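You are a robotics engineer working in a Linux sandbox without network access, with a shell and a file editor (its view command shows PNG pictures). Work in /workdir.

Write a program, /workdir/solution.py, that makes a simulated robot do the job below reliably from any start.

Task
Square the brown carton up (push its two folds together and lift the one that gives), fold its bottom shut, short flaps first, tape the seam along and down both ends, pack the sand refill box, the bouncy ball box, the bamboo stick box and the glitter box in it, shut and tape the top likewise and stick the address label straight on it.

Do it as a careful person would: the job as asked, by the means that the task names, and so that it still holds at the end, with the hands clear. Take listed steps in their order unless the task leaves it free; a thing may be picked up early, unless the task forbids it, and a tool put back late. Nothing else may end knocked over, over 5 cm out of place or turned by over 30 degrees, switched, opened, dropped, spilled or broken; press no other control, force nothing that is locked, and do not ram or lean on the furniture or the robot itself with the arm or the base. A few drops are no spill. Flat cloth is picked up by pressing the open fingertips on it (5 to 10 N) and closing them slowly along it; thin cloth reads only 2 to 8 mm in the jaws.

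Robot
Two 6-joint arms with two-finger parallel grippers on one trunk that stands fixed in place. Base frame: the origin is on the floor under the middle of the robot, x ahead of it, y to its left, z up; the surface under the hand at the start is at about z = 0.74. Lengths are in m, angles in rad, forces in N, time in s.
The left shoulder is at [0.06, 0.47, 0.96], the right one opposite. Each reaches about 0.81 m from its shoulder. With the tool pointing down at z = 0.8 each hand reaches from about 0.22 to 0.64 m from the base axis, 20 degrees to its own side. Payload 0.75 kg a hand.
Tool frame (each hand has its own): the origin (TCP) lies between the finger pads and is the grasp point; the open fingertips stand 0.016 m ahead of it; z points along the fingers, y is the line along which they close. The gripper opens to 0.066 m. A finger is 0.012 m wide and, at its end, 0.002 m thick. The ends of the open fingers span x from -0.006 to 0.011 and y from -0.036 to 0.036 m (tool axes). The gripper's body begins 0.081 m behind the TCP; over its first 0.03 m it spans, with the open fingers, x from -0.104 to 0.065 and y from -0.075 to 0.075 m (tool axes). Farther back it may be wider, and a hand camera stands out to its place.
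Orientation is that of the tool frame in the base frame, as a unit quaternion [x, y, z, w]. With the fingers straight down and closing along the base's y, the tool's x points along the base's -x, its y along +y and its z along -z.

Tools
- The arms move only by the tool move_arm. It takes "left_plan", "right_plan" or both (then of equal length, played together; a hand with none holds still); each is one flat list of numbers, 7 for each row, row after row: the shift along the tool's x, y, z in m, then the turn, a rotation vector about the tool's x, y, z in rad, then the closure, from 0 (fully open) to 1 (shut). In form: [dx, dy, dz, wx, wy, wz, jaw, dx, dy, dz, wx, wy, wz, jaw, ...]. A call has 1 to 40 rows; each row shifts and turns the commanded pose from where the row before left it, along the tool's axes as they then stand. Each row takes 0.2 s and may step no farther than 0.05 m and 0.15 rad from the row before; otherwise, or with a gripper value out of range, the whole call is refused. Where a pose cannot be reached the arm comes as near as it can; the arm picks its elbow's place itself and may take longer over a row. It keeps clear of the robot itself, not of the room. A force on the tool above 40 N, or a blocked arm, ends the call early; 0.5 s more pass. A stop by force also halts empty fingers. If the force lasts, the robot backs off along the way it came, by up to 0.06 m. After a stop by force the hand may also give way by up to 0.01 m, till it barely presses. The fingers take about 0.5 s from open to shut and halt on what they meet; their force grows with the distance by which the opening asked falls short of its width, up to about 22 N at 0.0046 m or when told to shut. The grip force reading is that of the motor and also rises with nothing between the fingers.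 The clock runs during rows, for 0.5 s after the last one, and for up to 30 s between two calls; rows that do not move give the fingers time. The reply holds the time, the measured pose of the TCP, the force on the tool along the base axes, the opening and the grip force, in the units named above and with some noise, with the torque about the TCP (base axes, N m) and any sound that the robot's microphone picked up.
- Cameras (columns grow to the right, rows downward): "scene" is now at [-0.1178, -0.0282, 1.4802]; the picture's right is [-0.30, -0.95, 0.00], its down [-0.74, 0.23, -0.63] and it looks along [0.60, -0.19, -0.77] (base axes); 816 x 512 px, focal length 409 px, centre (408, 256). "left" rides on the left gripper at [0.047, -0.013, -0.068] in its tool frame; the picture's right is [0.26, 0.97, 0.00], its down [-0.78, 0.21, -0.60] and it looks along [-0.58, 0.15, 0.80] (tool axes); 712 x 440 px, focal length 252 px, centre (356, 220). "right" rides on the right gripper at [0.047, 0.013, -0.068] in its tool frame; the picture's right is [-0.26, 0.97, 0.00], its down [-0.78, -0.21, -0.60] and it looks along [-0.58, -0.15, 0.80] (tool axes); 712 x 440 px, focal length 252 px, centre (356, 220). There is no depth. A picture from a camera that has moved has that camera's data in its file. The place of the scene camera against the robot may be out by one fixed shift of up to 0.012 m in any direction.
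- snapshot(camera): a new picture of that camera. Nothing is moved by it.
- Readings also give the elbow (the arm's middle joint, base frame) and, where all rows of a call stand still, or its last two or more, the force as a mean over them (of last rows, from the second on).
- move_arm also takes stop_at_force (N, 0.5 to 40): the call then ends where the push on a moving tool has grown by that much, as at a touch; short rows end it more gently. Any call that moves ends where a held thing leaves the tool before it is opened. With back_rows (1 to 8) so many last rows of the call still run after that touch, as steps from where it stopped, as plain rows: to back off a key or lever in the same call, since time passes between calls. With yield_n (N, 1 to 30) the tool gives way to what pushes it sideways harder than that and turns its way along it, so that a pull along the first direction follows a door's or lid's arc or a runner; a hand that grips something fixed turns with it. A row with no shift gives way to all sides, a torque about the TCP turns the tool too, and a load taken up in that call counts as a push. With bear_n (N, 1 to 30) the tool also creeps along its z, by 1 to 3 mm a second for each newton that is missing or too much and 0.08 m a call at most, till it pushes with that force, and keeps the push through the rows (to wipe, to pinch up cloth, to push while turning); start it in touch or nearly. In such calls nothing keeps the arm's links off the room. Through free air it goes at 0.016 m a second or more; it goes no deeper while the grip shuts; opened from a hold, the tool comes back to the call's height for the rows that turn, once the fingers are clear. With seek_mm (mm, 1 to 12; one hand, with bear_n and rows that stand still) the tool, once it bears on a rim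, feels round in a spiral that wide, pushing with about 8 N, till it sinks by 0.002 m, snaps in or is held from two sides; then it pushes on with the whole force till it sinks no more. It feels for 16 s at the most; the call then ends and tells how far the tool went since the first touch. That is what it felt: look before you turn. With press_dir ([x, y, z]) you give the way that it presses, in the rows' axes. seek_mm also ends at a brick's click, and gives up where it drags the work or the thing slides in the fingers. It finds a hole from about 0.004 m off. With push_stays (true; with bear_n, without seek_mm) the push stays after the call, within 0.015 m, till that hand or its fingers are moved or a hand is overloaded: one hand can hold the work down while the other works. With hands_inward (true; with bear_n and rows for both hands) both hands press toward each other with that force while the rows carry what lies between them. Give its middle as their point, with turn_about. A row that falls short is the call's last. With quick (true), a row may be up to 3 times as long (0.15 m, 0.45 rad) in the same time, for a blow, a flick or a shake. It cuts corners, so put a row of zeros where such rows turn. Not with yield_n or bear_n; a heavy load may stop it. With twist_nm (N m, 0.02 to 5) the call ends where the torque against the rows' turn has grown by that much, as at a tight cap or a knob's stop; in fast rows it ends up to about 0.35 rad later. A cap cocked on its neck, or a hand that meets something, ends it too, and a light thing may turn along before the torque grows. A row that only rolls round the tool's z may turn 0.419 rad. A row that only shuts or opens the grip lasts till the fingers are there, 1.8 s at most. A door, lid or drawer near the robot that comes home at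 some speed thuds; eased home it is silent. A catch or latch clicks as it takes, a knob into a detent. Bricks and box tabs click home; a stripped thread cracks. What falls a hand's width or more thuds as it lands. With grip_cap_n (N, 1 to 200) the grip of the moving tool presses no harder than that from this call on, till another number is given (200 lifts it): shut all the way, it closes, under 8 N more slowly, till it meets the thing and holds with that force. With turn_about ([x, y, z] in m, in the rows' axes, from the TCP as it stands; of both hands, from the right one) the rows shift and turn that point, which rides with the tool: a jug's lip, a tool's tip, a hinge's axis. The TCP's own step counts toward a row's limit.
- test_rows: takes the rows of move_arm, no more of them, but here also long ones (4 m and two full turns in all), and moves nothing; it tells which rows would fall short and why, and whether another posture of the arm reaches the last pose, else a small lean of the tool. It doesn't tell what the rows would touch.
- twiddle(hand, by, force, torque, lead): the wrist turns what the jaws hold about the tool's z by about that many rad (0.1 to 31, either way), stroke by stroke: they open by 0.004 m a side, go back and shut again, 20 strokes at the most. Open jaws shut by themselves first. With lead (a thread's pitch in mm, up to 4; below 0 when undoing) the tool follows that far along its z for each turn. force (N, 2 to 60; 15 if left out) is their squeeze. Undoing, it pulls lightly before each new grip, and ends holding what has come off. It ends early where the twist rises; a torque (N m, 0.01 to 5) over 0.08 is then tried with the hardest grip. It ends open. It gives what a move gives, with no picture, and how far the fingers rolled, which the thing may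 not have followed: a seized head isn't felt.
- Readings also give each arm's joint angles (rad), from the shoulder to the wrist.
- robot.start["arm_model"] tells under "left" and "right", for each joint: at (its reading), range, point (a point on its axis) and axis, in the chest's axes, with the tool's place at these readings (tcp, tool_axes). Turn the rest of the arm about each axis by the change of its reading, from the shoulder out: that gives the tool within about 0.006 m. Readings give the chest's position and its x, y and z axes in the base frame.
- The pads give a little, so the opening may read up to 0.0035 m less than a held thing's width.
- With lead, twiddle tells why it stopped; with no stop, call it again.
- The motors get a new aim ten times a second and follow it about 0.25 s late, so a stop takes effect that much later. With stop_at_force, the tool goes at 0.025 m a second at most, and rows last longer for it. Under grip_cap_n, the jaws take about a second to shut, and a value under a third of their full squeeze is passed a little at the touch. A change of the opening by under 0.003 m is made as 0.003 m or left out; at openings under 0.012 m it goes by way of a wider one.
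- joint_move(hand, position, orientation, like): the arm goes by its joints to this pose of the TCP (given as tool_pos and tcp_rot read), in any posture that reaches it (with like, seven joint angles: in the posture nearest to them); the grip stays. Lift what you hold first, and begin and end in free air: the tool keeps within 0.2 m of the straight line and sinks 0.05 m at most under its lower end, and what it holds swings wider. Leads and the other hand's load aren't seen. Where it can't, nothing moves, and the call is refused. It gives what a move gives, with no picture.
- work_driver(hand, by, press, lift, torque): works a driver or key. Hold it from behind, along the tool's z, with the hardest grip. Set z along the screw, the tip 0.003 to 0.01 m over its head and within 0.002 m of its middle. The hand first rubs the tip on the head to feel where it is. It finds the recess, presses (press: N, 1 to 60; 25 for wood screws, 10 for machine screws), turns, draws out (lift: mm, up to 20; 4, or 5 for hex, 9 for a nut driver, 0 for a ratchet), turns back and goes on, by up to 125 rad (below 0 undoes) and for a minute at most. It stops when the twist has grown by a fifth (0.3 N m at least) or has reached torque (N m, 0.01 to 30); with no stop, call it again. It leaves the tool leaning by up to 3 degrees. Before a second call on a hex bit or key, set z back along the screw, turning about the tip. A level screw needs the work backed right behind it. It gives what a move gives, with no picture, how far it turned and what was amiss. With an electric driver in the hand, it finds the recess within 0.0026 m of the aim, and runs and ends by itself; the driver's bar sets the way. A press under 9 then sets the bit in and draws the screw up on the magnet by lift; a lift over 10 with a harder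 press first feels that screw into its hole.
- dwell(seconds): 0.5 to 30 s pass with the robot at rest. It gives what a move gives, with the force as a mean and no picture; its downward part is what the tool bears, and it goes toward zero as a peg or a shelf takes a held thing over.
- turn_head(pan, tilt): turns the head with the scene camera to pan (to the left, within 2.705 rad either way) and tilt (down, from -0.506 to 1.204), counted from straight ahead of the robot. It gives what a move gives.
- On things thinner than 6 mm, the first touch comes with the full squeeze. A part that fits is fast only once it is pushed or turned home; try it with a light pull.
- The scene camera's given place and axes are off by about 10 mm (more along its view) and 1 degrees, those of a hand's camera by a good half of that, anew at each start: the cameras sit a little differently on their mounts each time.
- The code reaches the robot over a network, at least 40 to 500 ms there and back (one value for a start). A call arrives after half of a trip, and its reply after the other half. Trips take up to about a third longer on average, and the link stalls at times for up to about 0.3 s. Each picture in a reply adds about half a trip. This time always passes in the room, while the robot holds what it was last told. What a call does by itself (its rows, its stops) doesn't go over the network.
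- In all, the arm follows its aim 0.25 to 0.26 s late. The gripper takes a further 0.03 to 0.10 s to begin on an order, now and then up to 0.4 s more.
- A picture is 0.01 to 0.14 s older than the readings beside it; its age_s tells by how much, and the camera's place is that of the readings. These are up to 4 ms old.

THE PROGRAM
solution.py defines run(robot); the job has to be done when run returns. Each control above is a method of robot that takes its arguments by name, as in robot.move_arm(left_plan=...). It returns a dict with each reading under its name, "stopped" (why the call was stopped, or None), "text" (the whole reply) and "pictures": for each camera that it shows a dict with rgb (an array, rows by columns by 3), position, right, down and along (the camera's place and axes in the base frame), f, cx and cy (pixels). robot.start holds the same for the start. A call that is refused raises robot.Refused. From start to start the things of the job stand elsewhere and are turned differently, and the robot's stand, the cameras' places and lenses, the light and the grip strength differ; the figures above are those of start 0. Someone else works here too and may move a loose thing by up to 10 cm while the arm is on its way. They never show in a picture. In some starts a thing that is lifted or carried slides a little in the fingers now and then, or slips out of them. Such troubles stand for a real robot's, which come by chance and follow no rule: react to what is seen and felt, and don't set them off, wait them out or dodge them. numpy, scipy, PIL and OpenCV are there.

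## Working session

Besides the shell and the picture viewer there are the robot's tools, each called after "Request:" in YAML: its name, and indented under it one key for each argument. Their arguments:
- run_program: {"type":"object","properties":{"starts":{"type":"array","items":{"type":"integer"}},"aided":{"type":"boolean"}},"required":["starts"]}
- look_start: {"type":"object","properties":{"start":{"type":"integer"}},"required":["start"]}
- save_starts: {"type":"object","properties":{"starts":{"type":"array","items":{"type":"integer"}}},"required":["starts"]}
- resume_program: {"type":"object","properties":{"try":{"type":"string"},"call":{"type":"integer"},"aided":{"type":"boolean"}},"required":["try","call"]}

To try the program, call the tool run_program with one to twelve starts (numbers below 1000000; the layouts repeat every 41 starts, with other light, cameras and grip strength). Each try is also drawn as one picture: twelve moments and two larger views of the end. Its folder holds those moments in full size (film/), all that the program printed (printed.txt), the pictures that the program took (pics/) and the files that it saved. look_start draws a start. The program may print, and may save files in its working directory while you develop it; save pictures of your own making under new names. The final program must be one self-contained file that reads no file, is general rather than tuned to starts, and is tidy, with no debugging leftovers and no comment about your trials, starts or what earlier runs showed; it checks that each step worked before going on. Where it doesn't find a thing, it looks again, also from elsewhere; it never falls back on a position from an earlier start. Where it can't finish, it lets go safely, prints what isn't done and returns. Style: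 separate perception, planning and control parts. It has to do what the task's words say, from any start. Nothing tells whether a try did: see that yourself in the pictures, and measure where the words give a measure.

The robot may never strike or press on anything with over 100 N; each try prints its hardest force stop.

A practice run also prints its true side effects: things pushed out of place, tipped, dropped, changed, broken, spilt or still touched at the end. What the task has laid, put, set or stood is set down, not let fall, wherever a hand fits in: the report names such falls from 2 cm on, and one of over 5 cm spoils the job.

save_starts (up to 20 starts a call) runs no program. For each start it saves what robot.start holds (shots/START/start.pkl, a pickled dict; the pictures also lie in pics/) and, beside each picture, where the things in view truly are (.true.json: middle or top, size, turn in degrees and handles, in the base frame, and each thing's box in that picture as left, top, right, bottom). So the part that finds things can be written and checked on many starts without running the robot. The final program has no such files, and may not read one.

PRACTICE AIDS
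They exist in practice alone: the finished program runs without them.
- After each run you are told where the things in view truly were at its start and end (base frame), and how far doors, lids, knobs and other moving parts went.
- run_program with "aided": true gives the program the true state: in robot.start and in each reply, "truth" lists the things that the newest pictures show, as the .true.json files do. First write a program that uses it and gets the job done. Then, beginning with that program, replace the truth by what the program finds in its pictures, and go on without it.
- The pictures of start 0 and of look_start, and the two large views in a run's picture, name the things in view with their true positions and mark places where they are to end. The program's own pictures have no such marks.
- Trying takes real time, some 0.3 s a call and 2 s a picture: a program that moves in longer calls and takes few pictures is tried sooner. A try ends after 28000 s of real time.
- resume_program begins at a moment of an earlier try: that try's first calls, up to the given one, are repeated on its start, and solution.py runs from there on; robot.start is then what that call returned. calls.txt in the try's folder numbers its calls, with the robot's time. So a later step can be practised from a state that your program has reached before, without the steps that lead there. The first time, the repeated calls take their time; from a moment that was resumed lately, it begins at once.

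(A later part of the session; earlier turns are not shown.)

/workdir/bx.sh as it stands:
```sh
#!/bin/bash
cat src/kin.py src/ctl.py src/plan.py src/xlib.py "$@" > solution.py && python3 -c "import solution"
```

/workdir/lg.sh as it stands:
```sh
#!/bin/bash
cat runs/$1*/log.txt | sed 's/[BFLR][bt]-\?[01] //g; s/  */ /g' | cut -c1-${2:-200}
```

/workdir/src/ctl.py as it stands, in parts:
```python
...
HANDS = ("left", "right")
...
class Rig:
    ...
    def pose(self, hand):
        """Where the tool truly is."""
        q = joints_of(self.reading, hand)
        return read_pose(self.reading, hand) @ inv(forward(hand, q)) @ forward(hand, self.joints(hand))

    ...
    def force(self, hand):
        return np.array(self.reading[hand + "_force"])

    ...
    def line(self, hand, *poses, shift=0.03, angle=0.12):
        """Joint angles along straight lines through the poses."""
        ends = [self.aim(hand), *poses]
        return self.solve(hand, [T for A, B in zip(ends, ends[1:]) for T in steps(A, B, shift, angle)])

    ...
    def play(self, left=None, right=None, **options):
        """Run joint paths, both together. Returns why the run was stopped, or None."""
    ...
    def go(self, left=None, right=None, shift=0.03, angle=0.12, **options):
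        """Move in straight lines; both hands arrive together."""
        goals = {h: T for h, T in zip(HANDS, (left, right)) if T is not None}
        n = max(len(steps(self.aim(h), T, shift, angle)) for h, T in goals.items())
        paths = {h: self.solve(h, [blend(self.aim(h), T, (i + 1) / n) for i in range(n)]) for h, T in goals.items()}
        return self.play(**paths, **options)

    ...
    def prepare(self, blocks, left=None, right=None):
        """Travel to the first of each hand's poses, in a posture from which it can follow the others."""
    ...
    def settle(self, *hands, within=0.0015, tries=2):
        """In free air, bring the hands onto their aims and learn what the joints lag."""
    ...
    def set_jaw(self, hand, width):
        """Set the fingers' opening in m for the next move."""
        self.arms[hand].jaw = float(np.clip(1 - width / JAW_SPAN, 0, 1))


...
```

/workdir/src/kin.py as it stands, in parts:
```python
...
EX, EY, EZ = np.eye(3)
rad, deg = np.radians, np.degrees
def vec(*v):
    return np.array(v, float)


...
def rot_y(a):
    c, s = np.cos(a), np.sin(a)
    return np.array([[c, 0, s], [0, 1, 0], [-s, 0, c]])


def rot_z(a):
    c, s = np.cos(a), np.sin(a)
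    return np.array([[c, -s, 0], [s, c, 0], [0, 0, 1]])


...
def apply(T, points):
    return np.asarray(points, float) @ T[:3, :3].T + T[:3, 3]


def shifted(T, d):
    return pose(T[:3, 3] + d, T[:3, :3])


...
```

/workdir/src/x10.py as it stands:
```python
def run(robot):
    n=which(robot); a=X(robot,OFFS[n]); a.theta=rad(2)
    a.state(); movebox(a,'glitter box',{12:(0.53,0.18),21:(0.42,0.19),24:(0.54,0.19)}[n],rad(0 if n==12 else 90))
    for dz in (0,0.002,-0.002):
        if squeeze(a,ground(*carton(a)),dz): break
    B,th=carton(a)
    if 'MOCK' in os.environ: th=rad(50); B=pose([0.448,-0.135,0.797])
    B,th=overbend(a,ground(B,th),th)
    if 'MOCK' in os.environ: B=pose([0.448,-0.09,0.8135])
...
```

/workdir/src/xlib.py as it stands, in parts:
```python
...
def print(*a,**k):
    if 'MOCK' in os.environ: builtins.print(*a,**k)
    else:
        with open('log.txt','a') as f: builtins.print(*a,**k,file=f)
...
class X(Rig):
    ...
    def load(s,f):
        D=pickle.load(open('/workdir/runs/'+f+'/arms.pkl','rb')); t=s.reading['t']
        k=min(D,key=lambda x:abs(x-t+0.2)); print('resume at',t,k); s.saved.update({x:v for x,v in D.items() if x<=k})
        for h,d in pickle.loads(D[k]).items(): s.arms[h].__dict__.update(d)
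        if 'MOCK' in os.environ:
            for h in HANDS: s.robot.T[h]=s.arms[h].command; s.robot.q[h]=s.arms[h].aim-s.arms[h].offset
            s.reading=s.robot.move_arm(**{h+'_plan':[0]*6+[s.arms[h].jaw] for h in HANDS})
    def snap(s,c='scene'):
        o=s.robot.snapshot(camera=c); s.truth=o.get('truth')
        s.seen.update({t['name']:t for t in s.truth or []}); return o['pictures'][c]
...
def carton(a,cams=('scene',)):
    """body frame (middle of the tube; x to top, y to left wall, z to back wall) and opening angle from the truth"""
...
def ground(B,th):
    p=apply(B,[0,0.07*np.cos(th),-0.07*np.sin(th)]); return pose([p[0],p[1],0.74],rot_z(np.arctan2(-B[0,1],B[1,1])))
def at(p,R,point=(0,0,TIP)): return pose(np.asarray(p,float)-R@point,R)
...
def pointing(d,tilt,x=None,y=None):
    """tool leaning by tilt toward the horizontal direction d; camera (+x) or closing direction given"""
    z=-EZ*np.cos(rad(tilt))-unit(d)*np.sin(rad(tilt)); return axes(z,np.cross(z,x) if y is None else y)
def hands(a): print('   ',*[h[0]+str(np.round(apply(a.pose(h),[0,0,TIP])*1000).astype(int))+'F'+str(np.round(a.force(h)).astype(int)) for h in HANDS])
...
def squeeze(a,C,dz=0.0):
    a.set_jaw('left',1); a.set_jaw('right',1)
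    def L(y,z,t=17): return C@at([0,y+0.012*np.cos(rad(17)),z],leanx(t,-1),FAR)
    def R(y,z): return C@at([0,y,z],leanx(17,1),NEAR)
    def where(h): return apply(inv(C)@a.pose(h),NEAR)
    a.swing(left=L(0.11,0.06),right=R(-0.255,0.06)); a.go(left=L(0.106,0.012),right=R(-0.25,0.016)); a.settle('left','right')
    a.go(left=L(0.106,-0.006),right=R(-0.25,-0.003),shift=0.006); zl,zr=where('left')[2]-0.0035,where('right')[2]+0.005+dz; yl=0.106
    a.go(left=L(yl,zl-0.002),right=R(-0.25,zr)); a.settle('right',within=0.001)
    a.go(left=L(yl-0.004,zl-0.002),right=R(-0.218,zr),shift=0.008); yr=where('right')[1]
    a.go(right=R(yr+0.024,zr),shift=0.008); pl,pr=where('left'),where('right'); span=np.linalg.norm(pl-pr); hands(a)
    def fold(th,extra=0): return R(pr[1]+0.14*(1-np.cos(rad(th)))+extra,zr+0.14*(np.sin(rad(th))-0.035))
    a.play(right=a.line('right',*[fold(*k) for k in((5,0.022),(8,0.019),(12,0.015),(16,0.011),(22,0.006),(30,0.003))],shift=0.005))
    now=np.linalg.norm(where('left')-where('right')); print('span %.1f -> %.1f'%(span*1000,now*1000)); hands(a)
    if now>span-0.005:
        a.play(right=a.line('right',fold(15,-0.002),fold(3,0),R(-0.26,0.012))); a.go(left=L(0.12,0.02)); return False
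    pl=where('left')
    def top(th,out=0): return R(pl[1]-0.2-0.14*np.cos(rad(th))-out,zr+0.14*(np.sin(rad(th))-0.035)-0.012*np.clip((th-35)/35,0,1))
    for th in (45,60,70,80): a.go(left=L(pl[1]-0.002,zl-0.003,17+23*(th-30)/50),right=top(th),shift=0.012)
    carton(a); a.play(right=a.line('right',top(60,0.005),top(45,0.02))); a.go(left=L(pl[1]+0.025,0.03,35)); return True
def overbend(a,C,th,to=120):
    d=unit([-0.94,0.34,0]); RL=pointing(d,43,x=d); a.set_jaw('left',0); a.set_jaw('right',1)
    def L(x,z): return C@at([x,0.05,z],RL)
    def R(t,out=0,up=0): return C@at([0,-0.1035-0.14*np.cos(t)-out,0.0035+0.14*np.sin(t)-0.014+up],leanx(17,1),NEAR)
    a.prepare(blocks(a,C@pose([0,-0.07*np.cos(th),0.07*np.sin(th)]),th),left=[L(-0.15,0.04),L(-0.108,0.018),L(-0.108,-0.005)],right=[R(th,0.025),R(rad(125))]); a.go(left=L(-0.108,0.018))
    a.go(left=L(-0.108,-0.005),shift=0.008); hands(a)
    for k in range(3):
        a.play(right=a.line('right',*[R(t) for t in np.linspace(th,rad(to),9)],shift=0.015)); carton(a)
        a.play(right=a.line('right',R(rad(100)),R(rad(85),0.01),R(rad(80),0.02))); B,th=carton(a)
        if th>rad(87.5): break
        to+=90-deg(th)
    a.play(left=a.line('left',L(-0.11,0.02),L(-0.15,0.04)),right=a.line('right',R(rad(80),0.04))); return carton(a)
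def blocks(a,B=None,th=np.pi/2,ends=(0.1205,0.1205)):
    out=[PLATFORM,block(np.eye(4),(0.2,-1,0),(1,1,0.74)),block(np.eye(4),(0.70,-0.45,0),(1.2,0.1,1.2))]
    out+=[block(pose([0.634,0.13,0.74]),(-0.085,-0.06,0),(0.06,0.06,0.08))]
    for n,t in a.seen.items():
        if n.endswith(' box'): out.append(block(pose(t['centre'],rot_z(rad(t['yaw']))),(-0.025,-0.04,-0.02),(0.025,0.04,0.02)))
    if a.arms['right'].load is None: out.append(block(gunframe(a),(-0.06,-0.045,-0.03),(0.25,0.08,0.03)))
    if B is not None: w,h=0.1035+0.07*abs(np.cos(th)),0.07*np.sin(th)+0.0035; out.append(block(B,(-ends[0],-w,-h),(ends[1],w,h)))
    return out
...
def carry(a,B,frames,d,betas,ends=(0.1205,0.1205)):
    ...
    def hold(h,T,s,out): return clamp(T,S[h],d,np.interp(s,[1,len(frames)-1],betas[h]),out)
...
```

```bash
cd /workdir; for s in 12 24; do ./lg.sh 022_start$s 150; echo; done
```

```text
t0 > C[0.448, -0.09, 0.742] y-90.0 t0 Bw178 Lw2 l[ 330 123 1009]F[0 0 0] r[ 410 -212 985]F[ 0 -1 0]
t13 carton [ 448 -160 747] x [ 1. 0. -0.] y [-0. 1. -0.] th 2 n 9 err 1
 l[452 21 746]F[-10 15 12] r[ 454 -320 749]F[-10 -20 7]
span 330.0 -> 329.6
 l[454 22 745]F[-10 16 10] r[ 451 -312 812]F[ -4 -10 -6]
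t31 carton [ 453 -149 746] x [1. 0.01 0. ] y [-0.01 1. 0. ] th 2 n 9 err 1
 l[456 34 746]F[-7 14 10] r[ 460 -308 749]F[-11 -20 6]
span 330.0 -> 329.4
 l[457 35 745]F[-6 10 8] r[ 457 -298 815]F[-2 -9 -6]
t48 carton [ 456 -139 746] x [1. 0.02 0. ] y [-0.02 1. 0. ] th 2 n 9 err 1
 l[456 44 745]F[-12 18 10] r[ 461 -298 744]F[ -9 -19 4]
span 330.2 -> 329.2
 l[457 44 745]F[-9 16 7] r[ 462 -290 810]F[ -1 -10 -6]
t64 carton [ 457 -131 746] x [1. 0.02 0. ] y [-0.02 1. 0. ] th 2 n 9 err 1
 l[350 -22 756]F[-6 13 19] r[ 461 -334 744]F[-19 -7 28]
t71.8 r [ 462 -337 760] e[0 0 0] F[1 1 0] op66 stopped in row 3 (right hand): the force on the tool passed its limit at 43 N (the readings are from af
t72 carton [ 462 -138 747] x [ 1. 0.02 -0. ] y [-0.02 1. -0. ] th 2 n 9 err 1
t75 carton [ 462 -138 746] x [ 1. 0.02 -0. ] y [-0.02 1. -0. ] th 2 n 9 err 1
t85.7 r [471 -33 769] e[-1 1 0] F[-2 -3 2] op66 stopped in row 9 (right hand): the force on the tool passed its limit at 40 N (the readings are from a
t86 carton [ 473 -129 746] x [1. 0.01 0. ] y [-0.01 1. 0. ] th 2 n 9 err 1
t88 carton [ 471 -134 746] x [ 1. 0.03 -0. ] y [-0.03 1. 0. ] th 2 n 9 err 1
t98.3 r [471 -30 770] e[0 0 0] F[-6 -6 1] op66 stopped in row 4 (right hand): the force on the tool passed its limit at 56 N (the readings are from af
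t98 carton [ 484 -117 746] x [1. 0.01 0. ] y [-0.01 1. 0. ] th 2 n 9 err 1
t101 carton [ 483 -121 746] x [1. 0.03 0. ] y [-0.03 1. 0. ] th 2 n 9 err 1
t102 carton [ 483 -121 746] x [1. 0.03 0. ] y [-0.03 1. 0. ] th 2 n 9 err 1
 l[486 -21 759]F[-7 7 21] r[ 493 -213 761]F[-8 -4 22]
 l[339 -38 844]F[-5 5 10] r[ 467 -192 854]F[-11 -3 6]
t121 carton [ 483 -121 746] x [1. 0.03 0. ] y [-0.03 1. 0. ] th 2 n 9 err 1
t124 carton [ 483 -121 746] x [1. 0.03 0. ] y [-0.03 1. 0. ] th 2 n 9 err 1

t0 > C[0.448, -0.09, 0.742] y-90.0 t0 Bw178 Lw2 l[ 318 165 1079]F[0 1 1] r[ 329 -132 990]F[ 0 0 -1]
t13.4 l [535 181 768] e[0 0 0] F[ 9 -5 -4] op57 stopped in row 1 (left hand): the force on the tool passed its limit at 40 N (the readings are from af
t15 carton [ 448 -160 747] x [ 1. -0. -0.] y [ 0. 1. -0.] th 2 n 9 err 1
 l[451 17 755]F[-7 8 3] r[ 448 -288 748]F[-12 -4 4]
span 293.0 -> 278.0
 l[451 17 754]F[-7 7 3] r[ 448 -267 812]F[-1 -1 -7]
t39 carton [ 447 -103 746] x [ 1. -0. -0.] y [0. 1. 0.] th 2 n 9 err 1
t42 carton [ 447 -103 746] x [ 1. 0. -0.] y [-0. 1. 0.] th 2 n 9 err 1
 l[348 14 757]F[-7 12 18] r[ 449 -306 744]F[-6 -6 26]
t50.3 r [ 450 -309 759] e[0 0 0] F[6 2 0] op66 stopped in row 3 (right hand): the force on the tool passed its limit at 46 N (the readings are from af
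t50 carton [ 451 -109 746] x [ 1. -0. 0.] y [0. 1. 0.] th 2 n 9 err 1
t53 carton [ 451 -109 746] x [1. 0. 0.] y [-0. 1. 0.] th 2 n 9 err 1
t64.8 r [465 3 771] e[0 0 1] F[-2 -2 2] op66 stopped in row 10 (right hand): the force on the tool passed its limit at 50 N (the readings are from aft
t65 carton [463 -93 746] x [ 1. -0.03 0. ] y [ 0.03 1. -0. ] th 2 Ft3 Lt-2 n 9 err 1
t68 carton [460 -99 746] x [ 1. -0.01 0. ] y [0.01 1. 0.01] th 2 Ft2 n 9 err 1
t77.3 r [454 -2 770] e[ 0 0 -1] F[14 16 0] op66 stopped in row 2 (right hand): the force on the tool passed its limit at 40 N (the readings are from a
t77 carton [464 -91 747] x [ 1. -0.03 0.01] y [ 0.03 1. -0. ] th 2 Ft2 n 9 err 1
t80 carton [463 -98 746] x [ 1. -0.02 0. ] y [0.02 1. 0.01] th 2 Ft2 n 9 err 1
t81 carton [463 -98 746] x [ 1. -0.02 0. ] y [0.02 1. 0.01] th 2 Ft2 n 9 err 1
t94.9 l [474 24 782] e[ 0 -1 0] F[ 8 -6 2] op66 r [ 466 -221 767] e[0 0 0] F[-1 2 1] op66 stopped in row 4 (left hand): the force on the tool passed i
 l[474 11 773]F[ 8 -6 2] r[ 467 -207 759]F[-1 2 1]
 l[337 -39 853]F[-5 7 7] r[ 468 -187 853]F[-12 -3 7]
t101 carton [462 -96 747] x [ 1. -0.03 0. ] y [0.03 1. 0.01] th 2 n 9 err 1
t104 carton [462 -96 747] x [ 1. -0.03 0. ] y [0.03 1. 0.01] th 2 n 9 err 1
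```

```bash
cd /workdir; python3 - <<'E'
s=open('src/xlib.py').read()
a=s.index("    a.go(left=L(yl-0.004"); b=s.index("def overbend")
s=s[:a]+'''    a.go(left=L(yl-0.008,zl-0.002),right=R(-0.214,zr),shift=0.008); yr=-0.214
    for k in range(5):
        if max(np.linalg.norm(a.force(h)) for h in HANDS)>28: break
        yr+=0.006; a.go(left=L(yl-0.008-0.002*k,zl-0.002),right=R(yr,zr))
    pl,pr=where('left'),where('right'); span=np.linalg.norm(pl-pr); over=yr-pr[1]; print('over',over,pl,pr); hands(a)
    def fold(th,part): return R(pr[1]+0.14*(1-np.cos(rad(th)))+part*over,zr+0.14*(np.sin(rad(th))-0.035))
    for k in ((4,1),(8,1),(14,0.95),(22,0.85),(30,0.7)):
        a.go(right=fold(*k),shift=0.004)
        if DEBUG: carton(a); hands(a)
    now=np.linalg.norm(where('left')-where('right')); print('span %.1f -> %.1f'%(span*1000,now*1000)); hands(a)
    if now>span-0.005:
        a.play(right=a.line('right',fold(15,0),fold(3,0),R(-0.26,0.012))); a.go(left=L(pl[1]+0.015,0.02)); return False
    pl=where('left')
    def top(th,out=0): return R(pl[1]-0.194-0.14*np.cos(rad(th))-out,zr+0.14*(np.sin(rad(th))-0.035)-0.012*np.clip((th-35)/35,0,1))
    for th in (48,60,70,78): a.go(left=L(pl[1]-0.004,zl-0.003,17+23*(th-30)/50),right=top(th,-0.004),shift=0.012)
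    carton(a); a.play(right=a.line('right',top(60,0.01),top(45,0.025))); a.go(left=L(pl[1]+0.025,0.03,35)); return True
DEBUG=True
'''+s[b:]
open('src/xlib.py','w').write(s)
s=open('src/x10.py').read()
s=s.replace("dz): break\n","dz): break\n    else: return\n")
s=s.replace("    if 'MOCK' in os.environ: B=pose([0.448,-0.09,0.8135])\n","    if 'MOCK' in os.environ: B=pose([0.448,-0.09,0.8135])\n    elif abs(deg(th)-90)>8: return\n")
s=s.replace("    B,th=overbend","    if th<rad(30): return\n    B,th=overbend")
open('src/x10.py','w').write(s)
E
./bx.sh src/x10.py; timeout 100 python3 mock.py 12;  timeout 100 python3 mock.py 21
```

```text
mock t 108 calls 57

mock t 111 calls 57
```

Request:
run_program:
  starts: [12,21]
  aided: true

```text
start 12: the program ran to its end; ended at 41 s after 39 calls; force stops 0; side effects: none; picture: runs/023_start12/film.png
truly, at the start (base frame, m): brown carton middle [0.448, -0.09, 0.742], turned -90.0 degrees; sand refill box middle [0.334, 0.169, 0.758], turned -137.0 degrees; brown carton inside top [0.403, -0.09, 0.813], turned -90.0 degrees; bouncy ball box middle [0.451, 0.213, 0.757], turned 78.0 degrees; bamboo stick box middle [0.372, 0.082, 0.755], turned -92.0 degrees; glitter box middle [0.512, 0.047, 0.756], turned 73.0 degrees; address label middle [0.608, 0.13, 0.815], turned -90.0 degrees; brown carton back wall middle [0.448, -0.23, 0.751], turned to 178.0 degrees (shut 90.0, open 0.0); brown carton back bottom flap middle [0.362, -0.23, 0.751], turned to 0.0 degrees (shut 90.0, open 0.0); brown carton back top flap middle [0.534, -0.23, 0.751], turned to 0.0 degrees (shut 90.0, open 0.0); brown carton front bottom flap middle [0.362, -0.09, 0.742], turned to 0.0 degrees (shut 90.0, open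 0.0); brown carton left wall middle [0.448, -0.06, 0.748], turned to 2.0 degrees (shut 90.0, open 0.0); brown carton left bottom flap middle [0.366, -0.06, 0.748], turned to 0.0 degrees (shut 90.0, open 0.0); brown carton front top flap middle [0.534, -0.09, 0.742], turned to 0.0 degrees (shut 90.0, open 0.0); brown carton left top flap middle [0.53, -0.06, 0.748], turned to 0.0 degrees (shut 90.0, open 0.0); red tape gun middle [0.472, -0.453, 0.769], turned 5.0 degrees
truly, at the end (base frame, m): brown carton middle [0.452, -0.078, 0.742], turned -89.0 degrees; sand refill box middle [0.334, 0.169, 0.758], turned -137.0 degrees; brown carton inside top [0.408, -0.078, 0.813], turned -89.0 degrees; bouncy ball box middle [0.451, 0.214, 0.757], turned 78.0 degrees; bamboo stick box middle [0.366, 0.094, 0.755], turned -86.0 degrees; glitter box middle [0.528, 0.179, 0.756], turned 87.0 degrees; address label middle [0.608, 0.13, 0.815], turned -90.0 degrees; brown carton left wall middle [0.452, -0.038, 0.779], turned to 28.4 degrees (shut 90.0, open 0.0); brown carton right wall middle [0.455, -0.24, 0.775], turned to 28.4 degrees (shut 90.0, open 0.0); brown carton back wall middle [0.454, -0.201, 0.812], turned to 151.6 degrees (shut 90.0, open 0.0); brown carton left bottom flap middle [0.369, -0.04, 0.779], turned to 0.0 degrees (shut 90.0, open 0.0); brown carton right bottom flap middle [0.372, -0.241, 0.775], turned to -0.0 degrees (shut 90.0, open 0.0); brown carton left top flap middle [0.534, -0.037, 0.779], turned to 0.0 degrees (shut 90.0, open 0.0); brown carton right top flap middle [0.537, -0.239, 0.775], turned to -0.0 degrees (shut 90.0, open 0.0); brown carton back bottom flap middle [0.368, -0.202, 0.812], turned to 0.0 degrees (shut 90.0, open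 0.0); brown carton back top flap middle [0.541, -0.199, 0.812], turned to 0.0 degrees (shut 90.0, open 0.0)
truly, parts that move: brown carton back wall turns from 90 (shut) to 0 (open) degrees: 178 at the start, 99.7 to 178 on the way, 151.6 at the end; brown carton back bottom flap turns from 90 (shut) to 0 (open) degrees: 0 at the start, 0 to 0 on the way, 0 at the end; brown carton back top flap turns from 90 (shut) to 0 (open) degrees: 0 at the start, 0 to 0 on the way, 0 at the end; brown carton front bottom flap turns from 90 (shut) to 0 (open) degrees: 0 at the start, 0 to 0.2 on the way, 0.2 at the end; brown carton left wall turns from 90 (shut) to 0 (open) degrees: 2 at the start, 2 to 80.3 on the way, 28.4 at the end; brown carton left bottom flap turns from 90 (shut) to 0 (open) degrees: 0 at the start, 0 to 0 on the way, 0 at the end; brown carton front top flap turns from 90 (shut) to 0 (open) degrees: 0 at the start, 0 to 0.1 on the way, 0.1 at the end; brown carton left top flap turns from 90 (shut) to 0 (open) degrees: 0 at the start, 0 to 0 on the way, 0 at the end

start 21: the program ran to its end; ended at 44 s after 40 calls; force stops 0; side effects: none; picture: runs/023_start21/film.png
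truly, at the start (base frame, m): brown carton middle [0.448, -0.09, 0.742], turned -90.0 degrees; sand refill box middle [0.336, 0.212, 0.758], turned 81.0 degrees; brown carton inside top [0.403, -0.09, 0.813], turned -90.0 degrees; bouncy ball box middle [0.512, 0.194, 0.757], turned -61.0 degrees; bamboo stick box middle [0.328, 0.066, 0.755], turned -128.0 degrees; glitter box middle [0.506, 0.055, 0.756], turned 129.0 degrees; address label middle [0.608, 0.13, 0.815], turned -90.0 degrees; brown carton left bottom flap middle [0.366, -0.06, 0.748], turned to 0.0 degrees (shut 90.0, open 0.0); brown carton front bottom flap middle [0.362, -0.09, 0.742], turned to 0.0 degrees (shut 90.0, open 0.0); brown carton back bottom flap middle [0.362, -0.23, 0.751], turned to 0.0 degrees (shut 90.0, open 0.0); brown carton left wall middle [0.448, -0.06, 0.748], turned to 2.0 degrees (shut 90.0, open 0.0); label feeder middle [0.634, 0.13, 0.777], turned -90.0 degrees; brown carton back wall middle [0.448, -0.23, 0.751], turned to 178.0 degrees (shut 90.0, open 0.0); brown carton left top flap middle [0.53, -0.06, 0.748], turned to 0.0 degrees (shut 90.0, open 0.0); brown carton front top flap middle [0.534, -0.09, 0.742], turned to 0.0 degrees (shut 90.0, open 0.0); brown carton back top flap middle [0.534, -0.23, 0.751], turned to 0.0 degrees (shut 90.0, open 0.0)
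truly, at the end (base frame, m): brown carton middle [0.454, -0.09, 0.742], turned -91.0 degrees; sand refill box middle [0.321, 0.214, 0.758], turned 81.0 degrees; brown carton inside top [0.409, -0.089, 0.813], turned -91.0 degrees; bouncy ball box middle [0.512, 0.194, 0.757], turned -61.0 degrees; bamboo stick box middle [0.328, 0.066, 0.755], turned -128.0 degrees; glitter box middle [0.425, 0.188, 0.756], turned 180.0 degrees; address label middle [0.608, 0.13, 0.815], turned -90.0 degrees; brown carton left wall middle [0.454, -0.06, 0.748], turned to 2.0 degrees (shut 90.0, open 0.0); brown carton right wall middle [0.452, -0.26, 0.744], turned to 2.0 degrees (shut 90.0, open 0.0); brown carton left bottom flap middle [0.372, -0.059, 0.748], turned to 0.0 degrees (shut 90.0, open 0.0); brown carton back wall middle [0.453, -0.23, 0.751], turned to 178.0 degrees (shut 90.0, open 0.0); brown carton left top flap middle [0.537, -0.06, 0.748], turned to 0.0 degrees (shut 90.0, open 0.0); brown carton right bottom flap middle [0.37, -0.259, 0.744], turned to 0.0 degrees (shut 90.0, open 0.0); brown carton right top flap middle [0.535, -0.261, 0.744], turned to -0.0 degrees (shut 90.0, open 0.0); red tape gun middle [0.472, -0.454, 0.769], turned 5.0 degrees; brown carton back bottom flap middle [0.366, -0.229, 0.751], turned to 0.0 degrees (shut 90.0, open 0.0)
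truly, parts that move: brown carton left bottom flap turns from 90 (shut) to 0 (open) degrees: 0 at the start, 0 to 0 on the way, 0 at the end; brown carton front bottom flap turns from 90 (shut) to 0 (open) degrees: 0 at the start, 0 to 0.1 on the way, 0.1 at the end; brown carton back bottom flap turns from 90 (shut) to 0 (open) degrees: 0 at the start, 0 to 0 on the way, 0 at the end; brown carton left wall turns from 90 (shut) to 0 (open) degrees: 2 at the start, 2 to 2 on the way, 2 at the end; brown carton back wall turns from 90 (shut) to 0 (open) degrees: 178 at the start, 178 to 178 on the way, 178 at the end; brown carton left top flap turns from 90 (shut) to 0 (open) degrees: 0 at the start, 0 to 0 on the way, 0 at the end; brown carton front top flap turns from 90 (shut) to 0 (open) degrees: 0 at the start, 0 to 0.1 on the way, 0.1 at the end; brown carton back top flap turns from 90 (shut) to 0 (open) degrees: 0 at the start, 0 to 0 on the way, 0 at the end
```

```bash
cd /workdir; for s in 12 21; do ./lg.sh 023_start$s 130; echo; done
```

```text
t0 > C[0.448, -0.09, 0.742] y-90.0 t0 Bw178 Lw2 l[ 330 123 1009]F[0 0 0] r[ 410 -212 985]F[ 0 -1 0]
t14 carton [ 448 -160 747] x [ 1. 0. -0.] y [-0. 1. -0.] th 2 n 9 err 1
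over 0.020864594059710084 [0.008 0.107 0.007] [ 0.005 -0.223 0.01 ]
 l[456 23 745]F[-15 25 11] r[ 453 -319 748]F[-10 -20 7]
t27 carton [ 453 -146 747] x [ 1. -0.01 0. ] y [ 0.01 1. -0. ] th 3 n 9 err 1
 l[456 24 745]F[-14 25 12] r[ 453 -318 751]F[ -2 -18 -7]
t29 carton [ 454 -145 752] x [ 1. -0.01 0. ] y [0.01 1. 0. ] th 7 n 9 err 1
 l[457 24 745]F[-13 24 11] r[ 454 -317 761]F[ -2 -17 -6]
t30 carton [ 454 -144 759] x [ 1. -0.01 0. ] y [0.01 1. 0. ] th 13 n 9 err 1
 l[457 24 745]F[-13 22 12] r[ 454 -314 775]F[ -3 -17 -6]
t32 carton [ 455 -141 769] x [ 1. -0. 0.] y [0. 1. 0.] th 22 n 10 err 1
 l[457 24 745]F[-11 20 13] r[ 454 -309 795]F[ -4 -16 -4]
t34 carton [ 455 -136 780] x [ 1. -0.01 0. ] y [ 0.01 1. -0. ] th 31 n 10 err 1
 l[457 24 745]F[-9 21 12] r[ 454 -299 815]F[ 1 -12 -2]
span 330.3 -> 319.0
 l[457 24 745]F[-9 21 12] r[ 454 -299 815]F[ 1 -12 -2]
t38 carton [455 -91 817] x [1. 0.01 0. ] y [-0.01 1. 0.05] th 80 n 10 err 1
t41 carton [ 453 -139 777] x [ 1. 0.02 -0. ] y [-0.02 1. 0. ] th 28 n 9 err 1

t0 > C[0.448, -0.09, 0.742] y-90.0 t0 Bw178 Lw2 l[374 174 998]F[0 1 0] r[ 335 -105 1053]F[ 0 -1 0]
t14 carton [ 448 -160 747] x [ 1. 0. -0.] y [-0. 1. -0.] th 2 n 9 err 1
over 0.0170819731869484 [0.005 0.104 0.006] [ 0.006 -0.219 0.012]
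 l[454 20 744]F[-17 26 10] r[ 455 -315 751]F[-10 -18 7]
t30 carton [ 452 -154 747] x [ 1. -0.01 0. ] y [ 0.01 1. -0. ] th 2 n 9 err 1
 l[451 15 744]F[-12 13 5] r[ 449 -298 756]F[-2 0 -7]
t32 carton [ 453 -155 747] x [ 1. -0.01 0. ] y [ 0.01 1. -0. ] th 2 n 9 err 1
 l[450 13 744]F[-13 14 6] r[ 449 -295 765]F[ 0 0 -9]
t34 carton [ 453 -155 747] x [ 1. -0.01 -0. ] y [ 0.01 1. -0. ] th 2 n 9 err 1
 l[450 12 744]F[-10 12 6] r[ 449 -294 779]F[-1 -1 -8]
t35 carton [ 453 -155 747] x [ 1. -0.02 -0. ] y [ 0.02 1. -0. ] th 2 n 9 err 1
 l[450 12 744]F[-9 11 5] r[ 449 -290 797]F[-1 -1 -8]
t37 carton [ 453 -156 747] x [ 1. -0.01 0. ] y [ 0.01 1. -0. ] th 2 n 9 err 1
 l[450 12 744]F[-8 9 5] r[ 448 -285 815]F[-1 0 -9]
span 323.6 -> 293.6
 l[450 12 744]F[-8 9 5] r[ 448 -285 815]F[-1 0 -9]
t42 carton [ 453 -160 747] x [ 1. -0.01 0. ] y [ 0.01 1. -0. ] th 2 n 9 err 1
t44 carton [ 453 -160 747] x [ 1. -0.01 0. ] y [ 0.01 1. -0. ] th 2 n 9 err 1
```

```bash
cd /workdir; tail -3 runs/023_start12/calls.txt; python3 - <<'E'
s=open('src/xlib.py').read()
s=s.replace("return C@at([x,0.05,z],RL)","return C@at([x,0.02,z],RL)")
s=s.replace("a.play(right=a.line('right',*[R(t) for t in np.linspace(th,rad(to),9)],shift=0.015)); carton(a)","a.play(right=a.line('right',*[R(t,-0.008) for t in np.linspace(th,rad(to),9)],shift=0.015)); carton(a); hands(a)")
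s=s.replace("R(rad(100)),R(rad(85),0.01),R(rad(80),0.02))); B,th=carton(a)","R(rad(100)),R(rad(85),0.01),R(rad(70),0.02))); B,th=carton(a)")
s=s.replace("to+=90-deg(th)","to+=min(12,0.7*(90-deg(th)))")
s=s.replace("right=a.line('right',R(rad(80),0.04))","right=a.line('right',R(rad(70),0.03))")
open('src/xlib.py','w').write(s)
E
cat > src/x11.py <<'E'
def run(robot):
    a=X(robot); a.load('023_start12'); a.theta=rad(28)
    B,th=carton(a)
    if 'MOCK' in os.environ: th=rad(28); B=pose([0.453,-0.139,0.777]); a.seen['glitter box']['centre']=[0.528,0.179,0.756]
    B,th=overbend(a,ground(B,th),th)
    if 'MOCK' in os.environ: B=pose([0.448,-0.08,0.8135])
    elif abs(deg(th)-90)>8: return
    up=shifted(B,[0,0,0.078]); c=vec(0.41,-0.12,0); R=rot_z(rad(40))@rot_y(np.pi/2)
    carry(a,B,[up,pose(c+EZ*0.892,R),pose(c+EZ*0.862,R)],EZ,{'left':(35,35),'right':(35,-25)}); carton(a)
E
./bx.sh src/x11.py; T0=41 timeout 100 python3 mock.py 12
```

```text
37 40.0 s move_arm
38 41.0 s move_arm
39 41.1 s snapshot

mock t 98 calls 22
```

Request:
resume_program:
  try: "023_start12"
  call: 38
  aided: true

```text
start 12: the program ran to its end; ended at 91 s after 31 calls; force stops 1, the hardest at 40 N; side effects: none; picture: runs/024_start12/film.png
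truly, at the start (base frame, m): brown carton middle [0.448, -0.09, 0.742], turned -90.0 degrees; sand refill box middle [0.334, 0.169, 0.758], turned -137.0 degrees; brown carton inside top [0.403, -0.09, 0.813], turned -90.0 degrees; bouncy ball box middle [0.451, 0.213, 0.757], turned 78.0 degrees; bamboo stick box middle [0.372, 0.082, 0.755], turned -92.0 degrees; glitter box middle [0.512, 0.047, 0.756], turned 73.0 degrees; address label middle [0.608, 0.13, 0.815], turned -90.0 degrees; brown carton back wall middle [0.448, -0.23, 0.751], turned to 178.0 degrees (shut 90.0, open 0.0); brown carton back bottom flap middle [0.362, -0.23, 0.751], turned to 0.0 degrees (shut 90.0, open 0.0); brown carton back top flap middle [0.534, -0.23, 0.751], turned to 0.0 degrees (shut 90.0, open 0.0); brown carton front bottom flap middle [0.362, -0.09, 0.742], turned to 0.0 degrees (shut 90.0, open 0.0); brown carton left wall middle [0.448, -0.06, 0.748], turned to 2.0 degrees (shut 90.0, open 0.0); brown carton left bottom flap middle [0.366, -0.06, 0.748], turned to 0.0 degrees (shut 90.0, open 0.0); brown carton front top flap middle [0.534, -0.09, 0.742], turned to 0.0 degrees (shut 90.0, open 0.0); brown carton left top flap middle [0.53, -0.06, 0.748], turned to 0.0 degrees (shut 90.0, open 0.0); red tape gun middle [0.472, -0.453, 0.769], turned 5.0 degrees
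truly, at the end (base frame, m): brown carton middle [0.353, -0.144, 0.861], turned -51.0 degrees; sand refill box middle [0.334, 0.169, 0.758], turned -137.0 degrees; brown carton inside top [0.408, -0.098, 0.906], turned -51.0 degrees; bouncy ball box middle [0.451, 0.214, 0.757], turned 78.0 degrees; bamboo stick box middle [0.366, 0.094, 0.755], turned -86.0 degrees; glitter box middle [0.528, 0.179, 0.756], turned 87.0 degrees; address label middle [0.608, 0.13, 0.815], turned -90.0 degrees; brown carton right wall middle [0.482, -0.192, 0.861], turned to 75.1 degrees (shut 90.0, open 0.0); brown carton left wall middle [0.354, -0.034, 0.861], turned to 75.1 degrees (shut 90.0, open 0.0); brown carton left top flap middle [0.355, -0.037, 0.779], turned to 4.6 degrees (shut 90.0, open 0.0); brown carton right top flap middle [0.482, -0.192, 0.779], turned to -0.0 degrees (shut 90.0, open 0.0); brown carton right bottom flap middle [0.482, -0.192, 0.944], turned to -0.1 degrees (shut 90.0, open 0.0); brown carton left bottom flap middle [0.354, -0.034, 0.944], turned to 0.3 degrees (shut 90.0, open 0.0); brown carton back wall middle [0.483, -0.083, 0.861], turned to 104.9 degrees (shut 90.0, open 0.0); brown carton front top flap middle [0.353, -0.143, 0.775], turned to 0.9 degrees (shut 90.0, open 0.0); brown carton front bottom flap middle [0.353, -0.144, 0.948], turned to 0.0 degrees (shut 90.0, open 0.0)
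truly, parts that move: brown carton back wall turns from 90 (shut) to 0 (open) degrees: 178 at the start, 45 to 178 on the way, 104.9 at the end; brown carton back bottom flap turns from 90 (shut) to 0 (open) degrees: 0 at the start, 0 to 0 on the way, 0 at the end; brown carton back top flap turns from 90 (shut) to 0 (open) degrees: 0 at the start, -12.1 to 0 on the way, -1.3 at the end; brown carton front bottom flap turns from 90 (shut) to 0 (open) degrees: 0 at the start, -0.1 to 0.3 on the way, 0 at the end; brown carton left wall turns from 90 (shut) to 0 (open) degrees: 2 at the start, 2 to 135 on the way, 75.1 at the end; brown carton left bottom flap turns from 90 (shut) to 0 (open) degrees: 0 at the start, 0 to 0.3 on the way, 0.3 at the end; brown carton front top flap turns from 90 (shut) to 0 (open) degrees: 0 at the start, 0 to 1.3 on the way, 0.9 at the end; brown carton left top flap turns from 90 (shut) to 0 (open) degrees: 0 at the start, 0 to 4.7 on the way, 4.6 at the end
```

```bash
cd /workdir; ./lg.sh 024_start12 130
```

```text
resume at 41.0 41.0
t41 carton [ 453 -139 777] x [ 1. 0.02 -0. ] y [-0.02 1. 0. ] th 28 n 9 err 1
 l[349 -65 752]F[-6 12 18] r[ 459 -334 796]F[-1 0 4]
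t53 carton [463 -40 799] x [1. 0.01 0. ] y [-0.01 1. 0. ] th 127 n 10 err 1
 l[350 -65 752]F[-4 9 16] r[ 456 -110 848]F[-12 -11 1]
t54 carton [ 464 -110 808] x [1. 0.01 0. ] y [-0.01 1. -0. ] th 67 n 10 err 1
t59 carton [466 -31 793] x [ 1. 0.02 -0. ] y [-0.02 1. -0. ] th 135 Bt-7 n 10 err 1
 l[353 -64 752]F[-2 9 14] r[460 -95 836]F[-20 -26 12]
t61 carton [467 -93 813] x [1. 0.02 0. ] y [-0.02 1. -0. ] th 79 n 10 err 1
t65.8 r [463 -93 852] e[0 1 0] F[9 5 5] op66 stopped in row 20 (right hand): the force on the tool passed its limit at 40 N (the r
t66 carton [471 -23 793] x [1. 0.06 0. ] y [-0.06 1. -0. ] th 135 Bt-12 n 10 err 1
 l[360 -61 752]F[0 2 2] r[464 -89 837]F[9 5 5]
t68 carton [474 -79 814] x [ 1. 0.06 -0. ] y [-0.06 1. 0. ] th 85 n 10 err 1
t69 carton [474 -79 814] x [ 1. 0.06 -0. ] y [-0.06 1. 0. ] th 84 n 9 err 1
 l[471 29 812]F[-10 14 7] r[ 481 -179 813]F[-13 -12 6]
 l[342 -42 864]F[-9 11 10] r[ 477 -201 865]F[-9 -9 8]
t89 carton [ 419 -115 861] x [-0. -0. -1.] y [-0.63 0.77 -0. ] th 75 Lt5 n 10 err 1
t91 carton [ 418 -113 861] x [-0. -0. -1.] y [-0.63 0.77 0. ] th 75 Lt5 n 10 err 1
```

```bash
cd /workdir; tail -2 runs/024_start12/calls.txt
cat >> src/xlib.py <<'E'
def rim(B):
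    """frame on the upper rim of a standing carton: x along the seam toward the left, z up"""
    u=B[:3,1]*np.sign(B[1,1]); return pose(B[:3,3]+EZ*0.0505,rot_z(np.arctan2(u[1],u[0])))
def arc(out,half,drop,f,r,off=0.008):
    f=rad(f); return out*(half-r*np.sin(f)+off*np.cos(f))+EZ*(-drop+r*np.cos(f)+off*np.sin(f))
def shortflaps(a,B,th,to=132,hold=4,ends=(0.1205,0.1205)):
    S=rim(B); a.set_jaw('left',0); a.set_jaw('right',0); sd={'left':1,'right':-1}
    def P(h,f,r=0.042,off=0.008): o=sd[h]*EX; return S@at(arc(o,0.1,0.0035,f,r,off),pointing(o,35,x=-o))
    way={h:[P(h,-25),P(h,0)]+[P(h,f) for f in np.linspace(10,to,12)] for h in sd}
    a.prepare(blocks(a,B,th,ends),**way); a.settle(*HANDS)
    a.play(**{h:a.line(h,*way[h][1:8],shift=0.01) for h in sd}); carton(a); hands(a)
    a.play(**{h:a.line(h,*way[h][8:],shift=0.01) for h in sd}); carton(a); hands(a)
    a.robot.dwell(seconds=hold); carton(a)
    a.play(**{h:a.line(h,*[P(h,f) for f in (110,85,60,30,0,-20)],shift=0.02) for h in sd}); return carton(a)
def longflaps(a,B,th,hold=4):
    S=rim(B); a.set_jaw('left',0); a.set_jaw('right',0); sd={'left':-1,'right':1}; w=vec(0.1,1,0)
    def P(h,f,r=0.045,off=0.009): o=sd[h]*EY; return at(apply(S,arc(o,0.07,0,f,r,off)-sd[h]*0.012*EX),pointing(-sd[h]*w,42,x=sd[h]*w))
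    way={h:[P(h,-30),P(h,0)]+[P(h,f) for f in np.linspace(10,94,9)] for h in sd}
    a.prepare(blocks(a,B,th),**way); a.settle(*HANDS)
    a.play(**{h:a.line(h,*way[h][1:6],shift=0.01) for h in sd}); carton(a); hands(a)
    a.play(**{h:a.line(h,*way[h][6:],shift=0.01) for h in sd}); carton(a); hands(a)
    for t in hold:
        a.robot.dwell(seconds=t); carton(a)
        a.play(**{h:a.line(h,*[P(h,f) for f in (70,45,20,0)],shift=0.02) for h in sd}); carton(a)
        if t!=hold[-1]: a.play(**{h:a.line(h,*way[h][3:],shift=0.015) for h in sd})
    a.robot.dwell(seconds=10); return carton(a)
E
cat > src/x12.py <<'E'
def run(robot):
    a=X(robot); a.load('024_start12'); a.theta=rad(75)
    B,th=carton(a); M=pose([0.418,-0.113,0.861],rot_z(rad(40))@rot_y(np.pi/2))
    if 'MOCK' in os.environ: th=rad(75); B=M; a.seen['glitter box']['centre']=[0.528,0.179,0.756]
    B,th=shortflaps(a,B,th); a.snap('left'); a.snap('right')
    if 'MOCK' in os.environ: th=rad(90); B=M
    longflaps(a,B,th,(1,20))
E
./bx.sh src/x12.py; T0=91 timeout 100 python3 mock.py 12
```

```text
68 90.9 s move_arm
69 91.0 s snapshot

mock t 141 calls 19
```

```bash
cd /workdir && wc -l src/*.py && cat src/x12.py
```

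```text
  257 src/ctl.py
  139 src/kin.py
  108 src/plan.py
   57 src/x0.py
   21 src/x1.py
   14 src/x10.py
    9 src/x11.py
    7 src/x12.py
   19 src/x1b.py
   29 src/x2.py
   45 src/x3.py
   11 src/x4.py
   15 src/x5.py
   21 src/x6.py
   18 src/x7.py
   47 src/x8.py
   44 src/x9.py
  197 src/xlib.py
 1058 total
def run(robot):
    a=X(robot); a.load('024_start12'); a.theta=rad(75)
    B,th=carton(a); M=pose([0.418,-0.113,0.861],rot_z(rad(40))@rot_y(np.pi/2))
    if 'MOCK' in os.environ: th=rad(75); B=M; a.seen['glitter box']['centre']=[0.528,0.179,0.756]
    B,th=shortflaps(a,B,th); a.snap('left'); a.snap('right')
    if 'MOCK' in os.environ: th=rad(90); B=M
    longflaps(a,B,th,(1,20))
```

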